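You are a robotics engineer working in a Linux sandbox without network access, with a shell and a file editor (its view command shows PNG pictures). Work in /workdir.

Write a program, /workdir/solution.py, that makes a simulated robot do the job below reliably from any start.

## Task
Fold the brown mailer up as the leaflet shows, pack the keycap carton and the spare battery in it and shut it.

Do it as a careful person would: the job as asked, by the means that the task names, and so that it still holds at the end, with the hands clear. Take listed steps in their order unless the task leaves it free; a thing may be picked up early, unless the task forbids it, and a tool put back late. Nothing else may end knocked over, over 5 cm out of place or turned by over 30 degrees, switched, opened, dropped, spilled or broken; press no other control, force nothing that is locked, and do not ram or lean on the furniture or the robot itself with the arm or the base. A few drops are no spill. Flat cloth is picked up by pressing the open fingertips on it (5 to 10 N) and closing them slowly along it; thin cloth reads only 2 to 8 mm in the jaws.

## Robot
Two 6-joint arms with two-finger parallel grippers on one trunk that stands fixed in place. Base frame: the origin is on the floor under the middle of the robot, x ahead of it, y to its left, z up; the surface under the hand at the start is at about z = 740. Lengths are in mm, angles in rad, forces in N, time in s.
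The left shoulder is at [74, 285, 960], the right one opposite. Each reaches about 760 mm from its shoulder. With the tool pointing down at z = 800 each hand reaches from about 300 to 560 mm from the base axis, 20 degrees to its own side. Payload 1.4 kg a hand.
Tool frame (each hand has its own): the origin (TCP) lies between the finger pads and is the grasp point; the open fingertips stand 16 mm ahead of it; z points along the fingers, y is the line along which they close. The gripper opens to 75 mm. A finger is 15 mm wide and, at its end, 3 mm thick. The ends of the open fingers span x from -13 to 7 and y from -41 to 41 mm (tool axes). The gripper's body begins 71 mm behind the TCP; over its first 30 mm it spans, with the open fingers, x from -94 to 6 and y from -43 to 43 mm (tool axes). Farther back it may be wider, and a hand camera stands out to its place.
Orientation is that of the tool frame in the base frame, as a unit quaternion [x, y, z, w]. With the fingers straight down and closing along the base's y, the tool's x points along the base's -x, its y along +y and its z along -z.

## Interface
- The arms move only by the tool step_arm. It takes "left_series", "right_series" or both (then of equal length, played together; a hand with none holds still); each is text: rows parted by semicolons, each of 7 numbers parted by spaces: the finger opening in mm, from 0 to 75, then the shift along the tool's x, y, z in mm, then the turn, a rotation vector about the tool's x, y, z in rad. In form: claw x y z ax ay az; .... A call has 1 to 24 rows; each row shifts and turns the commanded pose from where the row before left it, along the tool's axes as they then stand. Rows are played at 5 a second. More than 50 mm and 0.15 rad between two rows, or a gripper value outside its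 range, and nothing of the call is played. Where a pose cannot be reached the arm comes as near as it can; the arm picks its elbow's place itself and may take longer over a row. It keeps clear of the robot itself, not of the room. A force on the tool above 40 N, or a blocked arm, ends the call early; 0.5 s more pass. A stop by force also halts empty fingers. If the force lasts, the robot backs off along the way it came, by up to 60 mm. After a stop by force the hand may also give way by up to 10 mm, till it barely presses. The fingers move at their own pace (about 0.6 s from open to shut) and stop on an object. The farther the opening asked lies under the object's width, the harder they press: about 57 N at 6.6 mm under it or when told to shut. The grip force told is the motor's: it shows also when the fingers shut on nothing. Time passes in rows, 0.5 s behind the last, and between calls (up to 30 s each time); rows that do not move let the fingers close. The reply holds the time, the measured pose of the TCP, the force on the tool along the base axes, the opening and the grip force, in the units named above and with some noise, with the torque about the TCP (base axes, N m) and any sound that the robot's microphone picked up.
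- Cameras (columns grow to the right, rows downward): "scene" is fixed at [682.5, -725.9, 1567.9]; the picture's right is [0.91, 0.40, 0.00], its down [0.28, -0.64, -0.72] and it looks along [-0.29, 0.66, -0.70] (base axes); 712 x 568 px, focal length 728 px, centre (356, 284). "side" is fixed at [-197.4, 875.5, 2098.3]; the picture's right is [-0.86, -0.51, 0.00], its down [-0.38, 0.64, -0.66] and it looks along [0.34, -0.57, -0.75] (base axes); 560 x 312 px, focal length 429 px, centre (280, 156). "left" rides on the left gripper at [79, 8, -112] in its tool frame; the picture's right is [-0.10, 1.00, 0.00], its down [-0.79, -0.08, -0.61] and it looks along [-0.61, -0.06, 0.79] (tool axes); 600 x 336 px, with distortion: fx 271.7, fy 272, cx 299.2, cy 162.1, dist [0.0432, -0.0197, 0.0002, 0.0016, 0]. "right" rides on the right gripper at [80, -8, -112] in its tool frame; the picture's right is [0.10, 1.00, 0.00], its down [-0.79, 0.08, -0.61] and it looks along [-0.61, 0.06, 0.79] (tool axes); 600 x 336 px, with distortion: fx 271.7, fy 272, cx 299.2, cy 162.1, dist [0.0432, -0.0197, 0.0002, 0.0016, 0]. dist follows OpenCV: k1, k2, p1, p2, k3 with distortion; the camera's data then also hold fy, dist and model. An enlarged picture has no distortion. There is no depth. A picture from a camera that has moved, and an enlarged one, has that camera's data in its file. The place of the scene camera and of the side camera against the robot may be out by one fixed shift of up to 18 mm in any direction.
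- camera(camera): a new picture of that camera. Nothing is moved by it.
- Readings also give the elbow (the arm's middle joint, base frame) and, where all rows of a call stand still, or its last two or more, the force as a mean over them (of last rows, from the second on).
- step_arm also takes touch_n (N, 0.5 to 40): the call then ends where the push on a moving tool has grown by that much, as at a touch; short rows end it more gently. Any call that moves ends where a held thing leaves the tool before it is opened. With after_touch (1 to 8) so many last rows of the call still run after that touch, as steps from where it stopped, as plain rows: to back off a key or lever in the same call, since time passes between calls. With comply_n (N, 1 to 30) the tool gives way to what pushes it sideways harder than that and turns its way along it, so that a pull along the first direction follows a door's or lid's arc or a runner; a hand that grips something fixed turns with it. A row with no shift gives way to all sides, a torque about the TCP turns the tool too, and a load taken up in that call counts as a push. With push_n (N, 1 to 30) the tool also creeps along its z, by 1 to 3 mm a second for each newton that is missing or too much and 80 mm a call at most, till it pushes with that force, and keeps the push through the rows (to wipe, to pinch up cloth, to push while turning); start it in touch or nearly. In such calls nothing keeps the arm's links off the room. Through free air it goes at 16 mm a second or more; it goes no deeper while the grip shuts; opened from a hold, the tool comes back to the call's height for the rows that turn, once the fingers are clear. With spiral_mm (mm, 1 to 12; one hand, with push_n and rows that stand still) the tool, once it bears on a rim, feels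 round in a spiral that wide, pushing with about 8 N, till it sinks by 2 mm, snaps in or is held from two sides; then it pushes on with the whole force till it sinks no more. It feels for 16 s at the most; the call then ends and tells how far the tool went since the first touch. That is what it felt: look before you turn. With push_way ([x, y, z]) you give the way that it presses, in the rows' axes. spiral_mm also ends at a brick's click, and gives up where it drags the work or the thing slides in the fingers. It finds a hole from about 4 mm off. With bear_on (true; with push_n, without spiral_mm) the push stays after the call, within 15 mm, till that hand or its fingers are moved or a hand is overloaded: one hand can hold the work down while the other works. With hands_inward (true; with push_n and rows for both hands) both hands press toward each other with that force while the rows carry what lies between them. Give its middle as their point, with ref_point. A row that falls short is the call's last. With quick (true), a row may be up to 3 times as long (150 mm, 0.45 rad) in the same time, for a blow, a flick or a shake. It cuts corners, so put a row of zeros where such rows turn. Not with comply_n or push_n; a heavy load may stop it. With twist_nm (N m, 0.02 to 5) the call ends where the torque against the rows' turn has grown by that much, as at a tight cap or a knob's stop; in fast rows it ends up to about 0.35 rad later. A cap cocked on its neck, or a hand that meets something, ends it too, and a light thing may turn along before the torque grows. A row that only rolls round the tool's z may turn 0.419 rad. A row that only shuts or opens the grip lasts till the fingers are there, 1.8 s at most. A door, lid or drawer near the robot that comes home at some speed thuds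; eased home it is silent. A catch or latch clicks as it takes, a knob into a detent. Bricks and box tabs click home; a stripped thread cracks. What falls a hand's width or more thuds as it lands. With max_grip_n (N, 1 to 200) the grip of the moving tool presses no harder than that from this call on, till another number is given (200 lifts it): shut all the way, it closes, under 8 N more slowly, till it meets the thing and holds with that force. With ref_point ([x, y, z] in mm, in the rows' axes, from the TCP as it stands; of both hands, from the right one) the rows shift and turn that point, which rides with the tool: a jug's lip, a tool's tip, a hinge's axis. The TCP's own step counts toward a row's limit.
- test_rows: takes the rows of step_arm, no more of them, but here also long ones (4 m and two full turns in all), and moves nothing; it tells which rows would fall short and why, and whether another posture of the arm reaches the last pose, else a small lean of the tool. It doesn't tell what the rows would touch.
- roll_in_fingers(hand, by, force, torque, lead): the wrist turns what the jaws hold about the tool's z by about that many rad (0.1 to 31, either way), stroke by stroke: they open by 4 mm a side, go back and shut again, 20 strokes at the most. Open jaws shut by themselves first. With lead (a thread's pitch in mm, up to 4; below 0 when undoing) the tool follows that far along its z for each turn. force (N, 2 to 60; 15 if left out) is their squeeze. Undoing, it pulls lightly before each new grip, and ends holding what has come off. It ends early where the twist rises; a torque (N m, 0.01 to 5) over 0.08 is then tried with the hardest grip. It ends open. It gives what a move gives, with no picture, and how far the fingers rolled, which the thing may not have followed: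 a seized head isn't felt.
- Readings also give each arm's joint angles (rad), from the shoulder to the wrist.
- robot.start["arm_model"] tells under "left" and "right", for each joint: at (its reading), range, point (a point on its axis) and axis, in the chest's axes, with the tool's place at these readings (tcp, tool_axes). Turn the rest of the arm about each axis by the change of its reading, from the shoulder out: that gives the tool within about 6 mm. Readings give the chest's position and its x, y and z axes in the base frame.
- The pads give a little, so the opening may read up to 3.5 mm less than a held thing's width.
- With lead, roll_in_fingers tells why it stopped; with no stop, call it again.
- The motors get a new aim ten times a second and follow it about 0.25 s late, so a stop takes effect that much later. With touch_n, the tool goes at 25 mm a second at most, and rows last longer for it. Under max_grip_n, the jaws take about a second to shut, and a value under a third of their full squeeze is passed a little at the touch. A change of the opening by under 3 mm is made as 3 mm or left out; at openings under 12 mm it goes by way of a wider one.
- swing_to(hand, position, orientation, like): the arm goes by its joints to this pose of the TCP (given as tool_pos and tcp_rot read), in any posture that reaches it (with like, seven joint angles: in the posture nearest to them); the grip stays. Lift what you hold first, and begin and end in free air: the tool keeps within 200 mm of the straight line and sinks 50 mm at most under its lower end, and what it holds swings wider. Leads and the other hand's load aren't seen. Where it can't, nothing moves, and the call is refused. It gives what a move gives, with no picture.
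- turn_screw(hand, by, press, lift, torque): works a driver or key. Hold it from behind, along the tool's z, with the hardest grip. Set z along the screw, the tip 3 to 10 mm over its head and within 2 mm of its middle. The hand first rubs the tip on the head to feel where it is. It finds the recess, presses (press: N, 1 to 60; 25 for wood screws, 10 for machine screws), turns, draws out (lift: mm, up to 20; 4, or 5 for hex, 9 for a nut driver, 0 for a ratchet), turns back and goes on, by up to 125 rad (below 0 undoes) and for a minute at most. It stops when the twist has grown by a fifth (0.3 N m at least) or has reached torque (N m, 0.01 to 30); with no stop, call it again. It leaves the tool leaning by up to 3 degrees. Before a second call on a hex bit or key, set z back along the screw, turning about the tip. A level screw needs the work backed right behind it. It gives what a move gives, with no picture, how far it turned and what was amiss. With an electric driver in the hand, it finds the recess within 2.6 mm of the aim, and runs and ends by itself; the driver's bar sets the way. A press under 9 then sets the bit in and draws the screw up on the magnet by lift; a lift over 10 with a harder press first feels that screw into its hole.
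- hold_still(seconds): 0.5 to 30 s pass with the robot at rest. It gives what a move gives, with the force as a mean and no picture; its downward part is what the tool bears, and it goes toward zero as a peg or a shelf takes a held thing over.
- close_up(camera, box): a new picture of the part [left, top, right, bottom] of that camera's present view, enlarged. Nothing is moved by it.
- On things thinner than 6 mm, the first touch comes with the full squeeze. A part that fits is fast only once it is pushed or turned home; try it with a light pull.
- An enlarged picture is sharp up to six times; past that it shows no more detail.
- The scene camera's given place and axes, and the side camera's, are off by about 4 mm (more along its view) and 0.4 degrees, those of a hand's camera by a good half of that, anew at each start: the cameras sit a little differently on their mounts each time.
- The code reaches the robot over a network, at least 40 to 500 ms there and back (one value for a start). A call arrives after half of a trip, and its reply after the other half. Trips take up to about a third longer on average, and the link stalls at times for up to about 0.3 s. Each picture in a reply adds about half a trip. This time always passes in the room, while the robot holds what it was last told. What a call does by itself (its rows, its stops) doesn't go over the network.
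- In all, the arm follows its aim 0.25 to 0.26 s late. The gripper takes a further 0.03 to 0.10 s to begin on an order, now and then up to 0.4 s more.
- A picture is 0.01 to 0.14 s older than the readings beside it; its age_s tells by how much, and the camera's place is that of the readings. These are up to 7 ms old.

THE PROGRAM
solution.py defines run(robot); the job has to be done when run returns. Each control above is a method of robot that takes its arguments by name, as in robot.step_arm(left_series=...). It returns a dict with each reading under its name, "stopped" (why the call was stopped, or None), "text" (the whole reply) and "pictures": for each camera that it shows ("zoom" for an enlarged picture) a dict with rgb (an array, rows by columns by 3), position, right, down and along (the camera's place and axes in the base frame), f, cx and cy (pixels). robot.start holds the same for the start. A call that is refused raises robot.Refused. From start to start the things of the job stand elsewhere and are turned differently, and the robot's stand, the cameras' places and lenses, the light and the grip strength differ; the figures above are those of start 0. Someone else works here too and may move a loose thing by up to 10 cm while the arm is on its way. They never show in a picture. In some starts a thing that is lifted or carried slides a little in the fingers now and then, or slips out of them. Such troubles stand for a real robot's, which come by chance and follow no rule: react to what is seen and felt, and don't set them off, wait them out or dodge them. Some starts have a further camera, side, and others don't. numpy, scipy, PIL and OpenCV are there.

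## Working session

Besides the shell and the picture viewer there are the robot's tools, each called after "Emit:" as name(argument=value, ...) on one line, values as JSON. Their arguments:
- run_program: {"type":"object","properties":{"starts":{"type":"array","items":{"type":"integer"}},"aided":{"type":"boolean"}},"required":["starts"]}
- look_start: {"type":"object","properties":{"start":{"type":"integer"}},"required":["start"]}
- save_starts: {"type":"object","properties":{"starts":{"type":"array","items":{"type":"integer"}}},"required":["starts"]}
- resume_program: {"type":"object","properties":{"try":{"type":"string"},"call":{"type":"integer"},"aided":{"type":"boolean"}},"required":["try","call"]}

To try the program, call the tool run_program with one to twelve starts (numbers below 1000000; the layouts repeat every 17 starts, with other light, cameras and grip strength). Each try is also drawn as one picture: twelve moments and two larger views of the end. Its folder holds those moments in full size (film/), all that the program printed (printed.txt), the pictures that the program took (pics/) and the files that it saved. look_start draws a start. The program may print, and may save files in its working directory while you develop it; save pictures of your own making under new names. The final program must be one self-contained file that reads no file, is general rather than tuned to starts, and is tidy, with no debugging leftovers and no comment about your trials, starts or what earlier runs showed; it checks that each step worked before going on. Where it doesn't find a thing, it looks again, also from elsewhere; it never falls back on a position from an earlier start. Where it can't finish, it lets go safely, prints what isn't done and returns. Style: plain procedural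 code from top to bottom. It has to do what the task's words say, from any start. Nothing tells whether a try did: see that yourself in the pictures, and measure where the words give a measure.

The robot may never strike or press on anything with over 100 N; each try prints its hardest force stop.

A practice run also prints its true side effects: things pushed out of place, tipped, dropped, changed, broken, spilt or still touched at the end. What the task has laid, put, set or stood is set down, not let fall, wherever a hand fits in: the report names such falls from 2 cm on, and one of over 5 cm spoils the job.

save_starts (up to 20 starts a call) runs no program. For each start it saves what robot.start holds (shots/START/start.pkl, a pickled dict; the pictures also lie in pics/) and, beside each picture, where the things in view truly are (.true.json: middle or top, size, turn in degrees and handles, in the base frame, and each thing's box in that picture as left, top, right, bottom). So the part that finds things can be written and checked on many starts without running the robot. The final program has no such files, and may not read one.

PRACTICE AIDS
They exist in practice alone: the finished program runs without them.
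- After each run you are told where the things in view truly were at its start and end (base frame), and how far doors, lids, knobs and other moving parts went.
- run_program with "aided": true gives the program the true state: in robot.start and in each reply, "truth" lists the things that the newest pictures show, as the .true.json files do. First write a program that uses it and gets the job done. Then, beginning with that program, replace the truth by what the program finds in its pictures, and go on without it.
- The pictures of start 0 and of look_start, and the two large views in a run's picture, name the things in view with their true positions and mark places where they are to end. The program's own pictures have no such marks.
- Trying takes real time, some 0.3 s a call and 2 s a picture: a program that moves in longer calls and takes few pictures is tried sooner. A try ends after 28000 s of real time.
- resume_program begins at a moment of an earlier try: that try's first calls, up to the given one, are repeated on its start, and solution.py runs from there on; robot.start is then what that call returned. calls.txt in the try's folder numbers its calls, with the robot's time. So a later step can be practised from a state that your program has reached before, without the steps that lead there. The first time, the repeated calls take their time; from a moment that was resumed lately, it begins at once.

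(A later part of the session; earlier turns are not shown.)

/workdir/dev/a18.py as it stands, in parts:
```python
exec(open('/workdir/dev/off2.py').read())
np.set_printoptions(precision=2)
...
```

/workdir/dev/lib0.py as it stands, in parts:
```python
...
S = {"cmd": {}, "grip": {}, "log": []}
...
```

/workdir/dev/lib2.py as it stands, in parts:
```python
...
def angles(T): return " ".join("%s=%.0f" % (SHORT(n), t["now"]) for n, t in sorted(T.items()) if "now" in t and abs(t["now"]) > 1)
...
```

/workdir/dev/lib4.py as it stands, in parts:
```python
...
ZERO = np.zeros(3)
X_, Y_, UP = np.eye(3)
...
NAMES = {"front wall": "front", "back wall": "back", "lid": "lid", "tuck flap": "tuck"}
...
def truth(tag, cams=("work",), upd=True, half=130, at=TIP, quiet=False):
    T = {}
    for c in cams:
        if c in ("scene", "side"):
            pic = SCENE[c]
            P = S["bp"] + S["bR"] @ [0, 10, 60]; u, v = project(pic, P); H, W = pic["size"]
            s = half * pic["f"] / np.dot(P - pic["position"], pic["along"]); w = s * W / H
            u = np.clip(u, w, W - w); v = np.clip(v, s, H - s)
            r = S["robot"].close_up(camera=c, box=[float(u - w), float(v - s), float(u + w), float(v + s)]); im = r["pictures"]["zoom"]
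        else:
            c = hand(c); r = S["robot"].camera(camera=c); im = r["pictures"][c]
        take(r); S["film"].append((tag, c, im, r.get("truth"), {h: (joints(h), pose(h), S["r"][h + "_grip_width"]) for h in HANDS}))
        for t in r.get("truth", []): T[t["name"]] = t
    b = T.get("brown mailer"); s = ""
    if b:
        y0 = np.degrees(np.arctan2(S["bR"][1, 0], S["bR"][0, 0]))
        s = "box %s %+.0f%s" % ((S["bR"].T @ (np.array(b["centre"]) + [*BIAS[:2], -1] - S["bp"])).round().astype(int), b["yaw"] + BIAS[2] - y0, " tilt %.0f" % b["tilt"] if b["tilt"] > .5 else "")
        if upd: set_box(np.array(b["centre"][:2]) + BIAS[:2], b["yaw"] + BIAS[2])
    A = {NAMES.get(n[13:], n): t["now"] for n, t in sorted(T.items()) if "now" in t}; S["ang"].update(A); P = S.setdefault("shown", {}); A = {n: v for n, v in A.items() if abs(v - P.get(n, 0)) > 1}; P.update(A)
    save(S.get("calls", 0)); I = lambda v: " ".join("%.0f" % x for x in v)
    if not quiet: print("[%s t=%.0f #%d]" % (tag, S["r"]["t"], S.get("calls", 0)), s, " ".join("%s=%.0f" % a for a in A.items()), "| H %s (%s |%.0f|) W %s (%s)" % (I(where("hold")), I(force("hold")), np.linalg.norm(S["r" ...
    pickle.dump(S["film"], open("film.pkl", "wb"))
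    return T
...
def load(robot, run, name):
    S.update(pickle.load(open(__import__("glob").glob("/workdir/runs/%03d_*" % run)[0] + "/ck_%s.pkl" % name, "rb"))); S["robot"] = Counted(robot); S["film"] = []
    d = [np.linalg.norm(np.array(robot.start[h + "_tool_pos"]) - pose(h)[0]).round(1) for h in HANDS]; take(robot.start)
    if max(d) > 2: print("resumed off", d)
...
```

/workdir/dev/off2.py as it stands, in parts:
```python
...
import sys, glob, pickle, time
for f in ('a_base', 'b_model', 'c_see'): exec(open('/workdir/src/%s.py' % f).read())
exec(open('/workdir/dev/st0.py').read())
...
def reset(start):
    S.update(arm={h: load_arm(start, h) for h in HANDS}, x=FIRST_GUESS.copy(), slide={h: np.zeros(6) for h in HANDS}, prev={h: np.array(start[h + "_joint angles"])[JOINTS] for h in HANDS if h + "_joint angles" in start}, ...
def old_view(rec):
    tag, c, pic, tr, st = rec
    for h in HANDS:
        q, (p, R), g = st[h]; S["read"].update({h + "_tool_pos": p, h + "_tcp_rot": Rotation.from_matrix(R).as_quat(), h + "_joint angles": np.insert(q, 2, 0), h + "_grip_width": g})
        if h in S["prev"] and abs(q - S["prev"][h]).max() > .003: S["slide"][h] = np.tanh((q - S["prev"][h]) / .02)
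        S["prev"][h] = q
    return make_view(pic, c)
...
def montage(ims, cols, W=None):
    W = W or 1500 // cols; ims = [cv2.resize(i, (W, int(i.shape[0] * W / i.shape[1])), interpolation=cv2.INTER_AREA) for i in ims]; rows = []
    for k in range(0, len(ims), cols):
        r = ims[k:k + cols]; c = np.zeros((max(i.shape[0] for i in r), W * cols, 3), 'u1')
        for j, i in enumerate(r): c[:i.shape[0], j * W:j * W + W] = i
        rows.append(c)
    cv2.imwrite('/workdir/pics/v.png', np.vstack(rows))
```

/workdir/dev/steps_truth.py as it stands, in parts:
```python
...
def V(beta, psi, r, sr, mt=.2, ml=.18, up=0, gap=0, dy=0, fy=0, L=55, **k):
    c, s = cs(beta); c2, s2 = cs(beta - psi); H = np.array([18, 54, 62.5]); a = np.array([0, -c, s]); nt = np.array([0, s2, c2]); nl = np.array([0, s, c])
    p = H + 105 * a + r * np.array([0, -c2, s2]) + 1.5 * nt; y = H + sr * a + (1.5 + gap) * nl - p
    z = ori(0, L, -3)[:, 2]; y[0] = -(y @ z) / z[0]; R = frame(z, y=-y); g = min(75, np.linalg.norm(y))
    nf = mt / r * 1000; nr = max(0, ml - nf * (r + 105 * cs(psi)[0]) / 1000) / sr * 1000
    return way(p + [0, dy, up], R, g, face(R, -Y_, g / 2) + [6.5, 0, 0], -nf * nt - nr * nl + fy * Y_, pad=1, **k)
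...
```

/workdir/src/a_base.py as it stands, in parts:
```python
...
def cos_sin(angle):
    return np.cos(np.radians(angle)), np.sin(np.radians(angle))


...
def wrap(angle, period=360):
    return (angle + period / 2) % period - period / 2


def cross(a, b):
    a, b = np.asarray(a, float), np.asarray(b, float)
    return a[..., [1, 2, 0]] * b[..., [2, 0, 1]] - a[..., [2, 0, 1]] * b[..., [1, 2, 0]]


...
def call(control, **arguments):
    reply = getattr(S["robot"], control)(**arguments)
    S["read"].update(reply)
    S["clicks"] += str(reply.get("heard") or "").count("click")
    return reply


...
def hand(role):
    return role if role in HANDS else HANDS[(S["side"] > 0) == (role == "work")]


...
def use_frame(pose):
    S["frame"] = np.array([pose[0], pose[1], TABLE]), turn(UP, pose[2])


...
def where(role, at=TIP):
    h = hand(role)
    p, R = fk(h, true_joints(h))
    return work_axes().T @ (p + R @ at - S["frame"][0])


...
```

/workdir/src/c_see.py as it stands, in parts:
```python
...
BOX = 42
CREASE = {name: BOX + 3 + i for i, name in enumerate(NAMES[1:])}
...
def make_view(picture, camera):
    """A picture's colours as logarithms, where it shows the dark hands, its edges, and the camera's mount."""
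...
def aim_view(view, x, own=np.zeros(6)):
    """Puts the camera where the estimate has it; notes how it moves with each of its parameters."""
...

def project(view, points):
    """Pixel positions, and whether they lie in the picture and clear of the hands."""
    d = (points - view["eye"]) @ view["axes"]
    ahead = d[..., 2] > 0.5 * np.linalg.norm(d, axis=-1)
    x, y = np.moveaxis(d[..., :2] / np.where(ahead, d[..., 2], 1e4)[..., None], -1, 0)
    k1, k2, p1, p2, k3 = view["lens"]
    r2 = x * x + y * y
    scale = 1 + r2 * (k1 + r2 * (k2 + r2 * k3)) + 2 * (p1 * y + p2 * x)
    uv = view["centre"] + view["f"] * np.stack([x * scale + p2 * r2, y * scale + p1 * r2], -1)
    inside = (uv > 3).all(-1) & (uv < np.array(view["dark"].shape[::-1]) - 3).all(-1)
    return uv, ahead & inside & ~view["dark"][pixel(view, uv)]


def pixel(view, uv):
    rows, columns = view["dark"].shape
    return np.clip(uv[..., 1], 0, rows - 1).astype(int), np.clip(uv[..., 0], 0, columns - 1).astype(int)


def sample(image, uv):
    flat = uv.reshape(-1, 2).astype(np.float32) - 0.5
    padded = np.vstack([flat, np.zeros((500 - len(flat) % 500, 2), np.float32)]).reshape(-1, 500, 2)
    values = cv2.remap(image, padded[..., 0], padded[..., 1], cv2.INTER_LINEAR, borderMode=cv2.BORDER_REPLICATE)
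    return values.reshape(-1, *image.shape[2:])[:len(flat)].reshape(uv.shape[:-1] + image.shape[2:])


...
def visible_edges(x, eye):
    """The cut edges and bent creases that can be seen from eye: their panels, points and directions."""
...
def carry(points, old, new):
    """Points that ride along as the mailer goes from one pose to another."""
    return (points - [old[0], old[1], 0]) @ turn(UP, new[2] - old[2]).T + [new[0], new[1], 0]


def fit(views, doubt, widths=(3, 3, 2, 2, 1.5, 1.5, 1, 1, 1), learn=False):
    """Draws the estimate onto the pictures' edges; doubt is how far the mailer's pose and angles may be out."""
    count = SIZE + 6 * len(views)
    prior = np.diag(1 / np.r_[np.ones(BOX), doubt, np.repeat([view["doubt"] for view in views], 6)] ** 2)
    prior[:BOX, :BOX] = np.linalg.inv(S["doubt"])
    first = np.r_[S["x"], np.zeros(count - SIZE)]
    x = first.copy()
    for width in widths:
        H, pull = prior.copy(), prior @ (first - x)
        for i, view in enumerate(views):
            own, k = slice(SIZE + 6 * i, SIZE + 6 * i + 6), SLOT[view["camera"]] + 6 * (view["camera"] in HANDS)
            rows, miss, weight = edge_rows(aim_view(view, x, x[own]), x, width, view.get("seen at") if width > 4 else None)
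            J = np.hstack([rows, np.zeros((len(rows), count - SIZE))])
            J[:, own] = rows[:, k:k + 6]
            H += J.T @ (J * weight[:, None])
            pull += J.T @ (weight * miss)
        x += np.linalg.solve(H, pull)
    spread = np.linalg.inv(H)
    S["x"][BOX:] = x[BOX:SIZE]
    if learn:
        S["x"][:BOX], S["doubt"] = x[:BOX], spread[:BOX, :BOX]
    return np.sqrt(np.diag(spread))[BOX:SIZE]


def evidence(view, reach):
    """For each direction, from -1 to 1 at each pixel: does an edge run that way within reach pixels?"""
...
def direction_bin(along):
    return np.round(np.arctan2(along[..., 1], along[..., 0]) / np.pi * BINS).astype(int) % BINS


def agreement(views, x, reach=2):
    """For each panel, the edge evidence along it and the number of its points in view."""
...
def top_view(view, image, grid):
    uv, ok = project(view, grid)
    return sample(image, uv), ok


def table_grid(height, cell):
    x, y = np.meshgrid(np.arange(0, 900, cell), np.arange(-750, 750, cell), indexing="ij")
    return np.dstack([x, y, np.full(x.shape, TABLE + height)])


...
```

View /workdir/pics/v.png

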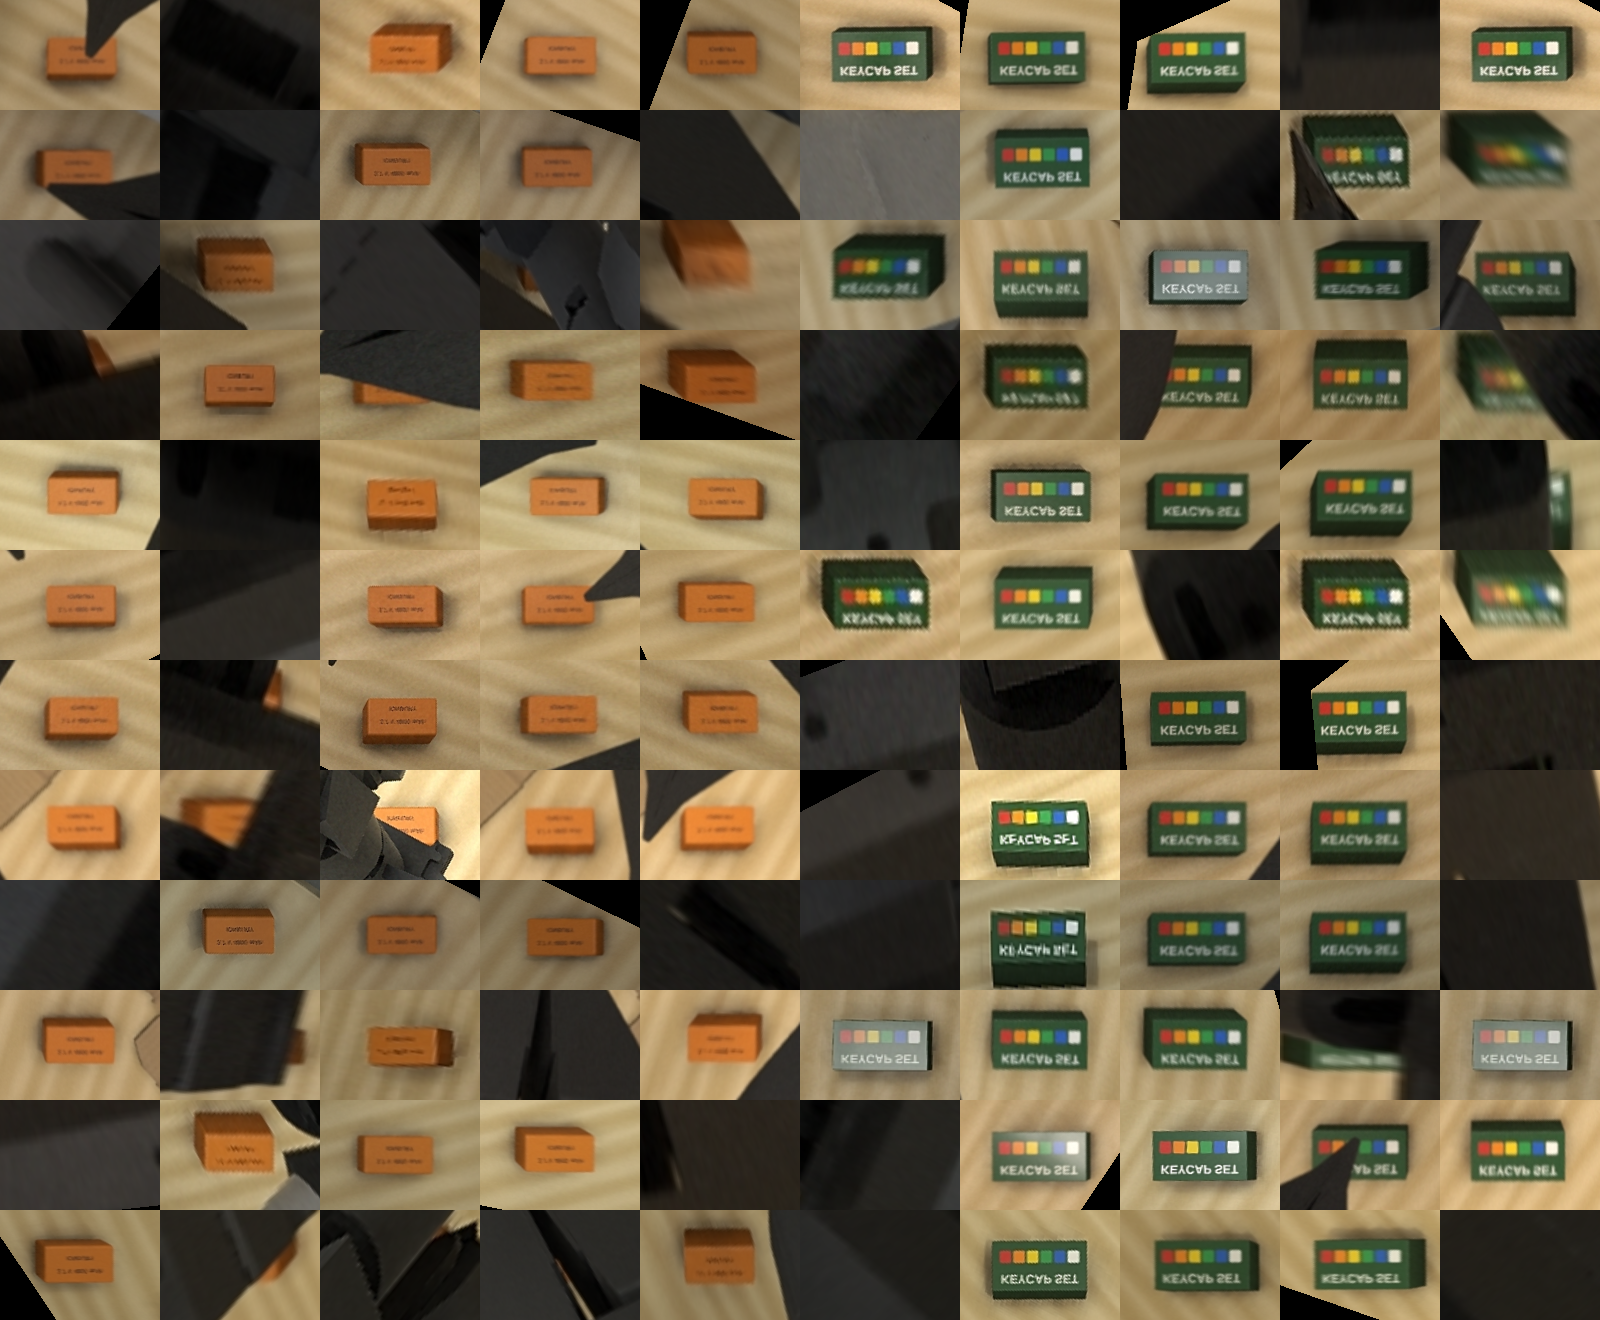

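```bash
cd /workdir && cat > src/d_look.py <<'E'
def photograph(camera):
    """A view from a hand's camera, or the part of the scene camera's view that holds the mailer."""
    if camera != "scene":
        return make_view(call("camera", camera=hand(camera))["pictures"][hand(camera)], hand(camera))
    wide, middle = aim_view(S["scene"], S["x"]), np.r_[S["x"][BOX:BOX + 2], TABLE + 50]
    size = np.array(wide["dark"].shape[::-1])
    half = size * min(0.5, 240 * wide["f"][0] / np.linalg.norm(middle - wide["eye"]) / size[1])
    centre = np.clip(project(wide, middle)[0], half, size - half)
    box = np.clip([centre - half, centre + half], 0, size).ravel().tolist()
    return make_view(call("close_up", camera=camera, box=box)["pictures"]["zoom"], camera)


def pose_grid(pose, shifts, turns):
    return pose + np.stack(np.meshgrid(shifts, shifts, turns), -1).reshape(-1, 3)


def carry_all(points, pose, poses):
    """The points as they ride along from pose to each of the poses."""
    (c, s), (x, y) = cos_sin(poses[:, 2:] - pose[2]), (points[:, :2] - pose[:2]).T
    return np.dstack([poses[:, :1] + c * x - s * y, poses[:, 1:2] + s * x + c * y, points[:, 2] + 0 * c])


def search_pose(views, span, step, reach):
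    """Moves the estimate to the place within span mm where the edges fit best."""
    pose, count = S["x"][BOX:BOX + 3], int(span / step)
    poses = pose_grid(pose, step * np.arange(-count, count + 1), step / 3 * np.arange(-count, count + 1))
    score = -0.1 * np.linalg.norm((poses - pose) * [1, 1, 3], axis=1)
    for view in views:
        _, points, along = visible_edges(S["x"], view["eye"])
        points, along = points[::3], along[::3]
        for yaw in np.unique(poses[:, 2]):
            these, middle = poses[:, 2] == yaw, np.r_[pose[:2], yaw]
            runs = np.diff([project(view, carry(p, pose, middle))[0] for p in (points, points + along)], axis=0)[0]
            uv, ok = project(view, carry_all(points, pose, poses[these]))
            score[these] += (evidence(view, reach)[(direction_bin(runs), *pixel(view, uv))] * ok).sum(1)
    S["x"][BOX:BOX + 3] = poses[score.argmax()]


def search_creases(views, ranges):
    """Tries each crease through its range, from the floor outward, and keeps the angle that fits best."""
    waiting = sorted(ranges, key=NAMES.index)
    for name in waiting * 2:
        waiting = waiting[1:]
        counted = 1 - CARRIED[:, [NAMES.index(other) - 1 for other in waiting]].max(1, initial=0)
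        tried, scores, x = np.arange(ranges[name][0], ranges[name][1] + 1, 3.0), [], S["x"].copy()
        for x[CREASE[name]] in tried:
            scores.append(agreement(views, x, 3)[0] @ counted)
        scores = cv2.GaussianBlur(np.array(scores), (3, 3), 0).ravel() - 0.05 * abs(tried - S["x"][CREASE[name]])
        S["x"][CREASE[name]] = tried[scores.argmax()]


def named(name):
    return name if name in CREASE else ("right " if S["side"] > 0 else "left ") + name


def angle(name):
    return S["x"][CREASE[named(name)]]


def expect(angles):
    for name, value in angles.items():
        S["x"][CREASE[named(name)]] = value


def share(views):
    """From -1 to 1: how well the views bear the estimate out."""
    total, count = agreement(views, S["x"])
    return total.sum() / (count.sum() + 20)


def look(ranges={}, cameras=("left", "right", "scene")):
    """Measures the mailer's pose and its creases; those in ranges may be anywhere within them."""
    views = [photograph(camera) for camera in cameras]
    ranges, believed, results = {named(name): span for name, span in ranges.items()}, S["x"].copy(), []
    for spans in ([(24, 4, 4)], [(130, 10, 9), (12, 3, 3)]) if len(views) > 1 else ([],):
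        S["x"] = believed.copy()
        for span in spans:
            search_pose(views, *span)
        search_creases(views, ranges)
        fit(views, np.r_[3, 3, 1, [3 if angle(name) > 2 else 0.5 for name in CREASE]])
        results.append((share(views), S["x"].copy()))
        if results[-1][0] > 0.25:
            break
    S["x"] = max(results, key=lambda result: result[0])[1]
    if len(views) > 1:
        use_frame(S["x"][BOX:BOX + 3])
    return views


# ---------------------------------------------------------------- the things to be packed

ITEMS = {"battery": (70, 38, 18), "carton": (95, 50, 17)}


def item_tone(view, name):
    """How far each pixel's colour is from the table's toward the orange battery's or the green carton's, up to 1."""
    if name not in view:
        red = cv2.GaussianBlur(view["colour"][..., 1], (0, 0), 1)
        red -= np.median(red[(view["tint"] > 0.3) & ~view["dark"]])
        view[name] = np.clip(red / 1.8 if name == "battery" else -red / 1.6, 0, 1)
    return view[name]


def item_scores(view, name, poses, base, margin):
    """For each pose and side of the thing, how much more its colour shows just inside its outline than outside."""
    length, width, height = ITEMS[name]
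    out = np.repeat([EX, EY, -EX, -EY], 9, 0)
    rim = (out + cross(UP, out) * np.tile(np.linspace(-0.8, 0.8, 9), 4)[:, None]) * [length / 2, width / 2, 0]
    inner, outer = [carry_all(rim + out * d, ZERO, poses) for d in (-margin, margin)]
    hides_foot = ((view["eye"] - inner) * (outer - inner)).sum(2, keepdims=True) < 0
    tones = []
    for points in (inner, outer):
        uv, ok = project(view, points + UP * (TABLE + base + height * hides_foot), hands=False)
        tones.append(np.where(ok, sample(item_tone(view, name), uv), np.nan))
    return np.nan_to_num(tones[0] - tones[1]).reshape(-1, 4, 9).mean(2)


def fit_item(views, name, place, base=0):
    """The thing's pose near place, and how clearly its two worst opposite sides show."""
    pose, turns = np.r_[place[:2], 0], np.arange(0, 180, 10)
    for step in (6, 2, 0.7):
        poses = pose_grid(pose, step * np.arange(-4, 5), turns)
        sides = np.array([item_scores(view, name, poses, base, max(step, 2.5)) for view in views])
        best = sides.sum((0, 2)).argmax()
        pose, turns = poses[best], step * np.arange(-3, 4) / 2
    return pose, sides[:, best].max(0).reshape(2, 2).mean(0).min()


def find_item(views, name, base=0):
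    """Searches the table within reach for the thing; None where it does not show."""
    grid, votes, found = table_grid(base + 12, 5), 0, []
    for view in views:
        uv, ok = project(view, grid, hands=False)
        votes = votes + ok * (sample(item_tone(view, name), uv) > 0.85)
    votes = cv2.GaussianBlur(votes.astype(np.float32), (0, 0), 3) * (grid[..., 0] > 90) * (grid[..., 0] < 720)
    for _ in range(3):
        place = grid.reshape(-1, 3)[votes.argmax()]
        votes *= np.linalg.norm(grid - place, axis=2) > 60
        found.append(fit_item(views, name, place, base))
    pose, clarity = max(found, key=lambda candidate: candidate[1])
    return pose if clarity > 0.4 else None


E
python3 - <<'E'
import re
s=open('/workdir/src/c_see.py').read()
s=s.replace('''def project(view, points):
    """Pixel positions, and whether they lie in the picture and clear of the hands."""''','''def project(view, points, hands=True):
    """Pixel positions, and whether they lie in the picture and, unless hands is false, clear of the dark hands."""''')
s=s.replace("return uv, ahead & inside & ~view[\"dark\"][pixel(view, uv)]","return uv, ahead & inside & ~(hands & view[\"dark\"][pixel(view, uv)])")
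open('/workdir/src/c_see.py','w').write(s)
s=open('/workdir/dev/off2.py').read()
s=s.replace("('a_base', 'b_model', 'c_see')","('a_base', 'b_model', 'c_see', 'd_look')")
open('/workdir/dev/off2.py','w').write(s)
E
cat > dev/a19.py <<'E'
exec(open('/workdir/dev/off2.py').read())
np.set_printoptions(precision=1)
for d in sorted(glob.glob('runs/067_*')):
    F = pickle.load(open(d + '/film.pkl', 'rb')); reset(pickle.load(open(d + '/start.pkl', 'rb')))
    S["x"], D = pickle.load(open(d + '/cal.pkl', 'rb')); V = [old_view(f) for f in F]
    T = {t["name"]: t for f in F for t in f[3]}; off = S["x"][BOX:BOX + 2] - T["brown mailer"]["centre"][:2]; txt = d[-2:] + " off %s" % off
    for n, k in (("spare battery", "battery"), ("keycap carton", "carton")):
        t = T[n]; tr = np.r_[t["centre"][:2] + off, t["yaw"]]; t0 = time.time()
        for W in (V, V[:6]):
            p = find_item(W, k); e = None if p is None else np.r_[(p - tr)[:2], wrap(p[2] - tr[2], 180)]
            txt += " | %s %.2f" % (e, fit_item(W, k, tr)[1])
    print(txt, "%.1f" % (time.time() - t0))
E
python3 dev/a19.py
```

```text
t0 off [ 2.1 -0.2] | [ 1.6 -0.5  0. ] 0.87 | [ 1.9 -0.1  0. ] 0.85 | [-1.4  1.9 -1. ] 0.92 | [-1.8  1.5  0. ] 0.89 2.8
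t1 off [-7.8 -2. ] | [4.1 2.  0. ] 0.91 | [3.8 1.3 0. ] 0.86 | [-2.5  0.3 -1. ] 0.83 | [-2.2  0.7 -1. ] 0.84 2.8
10 off [-4.5  0.1] | [ 0.2 -0.8 -2. ] 0.47 | [-0.2 -0.4  0. ] 0.47 | [0.5 0.2 0. ] 0.92 | [ 0.5 -0.1  0. ] 0.79 2.8
12 off [1.9 0.5] | [ 0.8 -2.2 -1. ] 0.79 | [ 0.8 -2.5  0. ] 0.79 | [-0.6 -1.2 -1. ] 0.57 | [-0.9 -0.9  0. ] 0.57 2.7
13 off [-3.1  3.8] | [-1.9 -0.8  0. ] 0.83 | [-1.9 -1.1  0. ] 0.82 | [2.8 2.5 0. ] 0.80 | [2.4 2.5 0. ] 0.80 2.7
14 off [-3.1  0.9] | [ 0.8 -0.9  0. ] 0.86 | [ 0.7 -1.6  0. ] 0.86 | [-0.6 -0.5 -1. ] 0.69 | [-0.6 -0.6  0. ] 0.69 2.9
15 off [-5.4 -1. ] | [ 2.4 -0.7  0. ] 0.89 | [ 3.1 -1.3  0. ] 0.85 | [-1.3 -0.3 -1. ] 0.87 | [-1.6  0.  -1. ] 0.87 2.7
t2 off [-9.7 -3.2] | [ 0.7  0.2 -1. ] 0.82 | [ 0.7  0.2 -1. ] 0.75 | [-1.  -1.1  0. ] 0.78 | [-1.  -1.1  0. ] 0.77 2.7
t4 off [-6.4 -1.8] | [ 1.1 -0.2  0. ] 0.93 | [ 1.1 -0.2  0. ] 0.91 | [-1.9  0.5 -1. ] 0.85 | [-1.6  0.1 -1. ] 0.83 2.8
t5 off [-13.5   0.9] | [0.2 0.1 0. ] 0.79 | [0.2 0.1 0. ] 0.75 | [0.5 0.1 0. ] 0.77 | [0.5 0.1 0. ] 0.74 2.9
t7 off [3.9 1.1] | [-0.2 -0.4 -1. ] 0.76 | [-0.2 -0.4  0. ] 0.75 | [1.8 0.9 0. ] 0.89 | [ 1.8  0.6 -1. ] 0.86 2.9
t9 off [ 4.1 -1.7] | [-0.1  1.   0. ] 0.77 | [-0.8  0.7 -1. ] 0.76 | [ 0.6 -0.   0. ] 0.84 | [0.9 0.4 0. ] 0.79 2.9
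```

```bash
cd /workdir && cat > dev/a20.py <<'E'
exec(open('/workdir/dev/off2.py').read())
def table_map(views):
    grid, wood, seen = table_grid(0, 5), 0, 0
    for view in views:
        tint, ok = top_view(view, view["tint"], grid)
        usual = np.median(view["tint"][(view["tint"] > 0.3) & ~view["dark"]])
        wood, seen = wood + ok * (tint > 0.75 * usual), seen + ok
    return (wood > 0.5 * seen) & (wood > 1)
ims = []
for d in sorted(glob.glob('runs/067_*')):
    F = pickle.load(open(d + '/film.pkl', 'rb')); reset(pickle.load(open(d + '/start.pkl', 'rb')))
    S["x"], D = pickle.load(open(d + '/cal.pkl', 'rb')); V = [old_view(f) for f in F]; G = table_grid(0, 5)
    M = table_map(V); im = np.repeat(M[::-1, ::-1, None] * np.uint8(160), 3, 2).copy()
    for pose, col in (((338, -60, -95), (255, 0, 0)), ((378, 0, -90), (0, 255, 0)), (S["x"][BOX:BOX + 3], (0, 0, 255))):
        P = carry(np.c_[RIM[RIM[:, 5] == 0, 1:3], np.zeros((RIM[:, 5] == 0).sum())], (0, 0, 0), pose)
        for p in P: im[int(179 - p[0] / 5), int(299 - (p[1] + 750) / 5)] = col
    cv2.putText(im, d[-2:], (5, 20), 0, .6, (0, 255, 255), 2); ims.append(im)
    if d.endswith("10"): big = [V[2]["rgb"][..., ::-1], V[9]["rgb"][..., ::-1]]
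montage(ims + big, 3, 450)
E
python3 dev/a20.py
```

```text
(no output)
```

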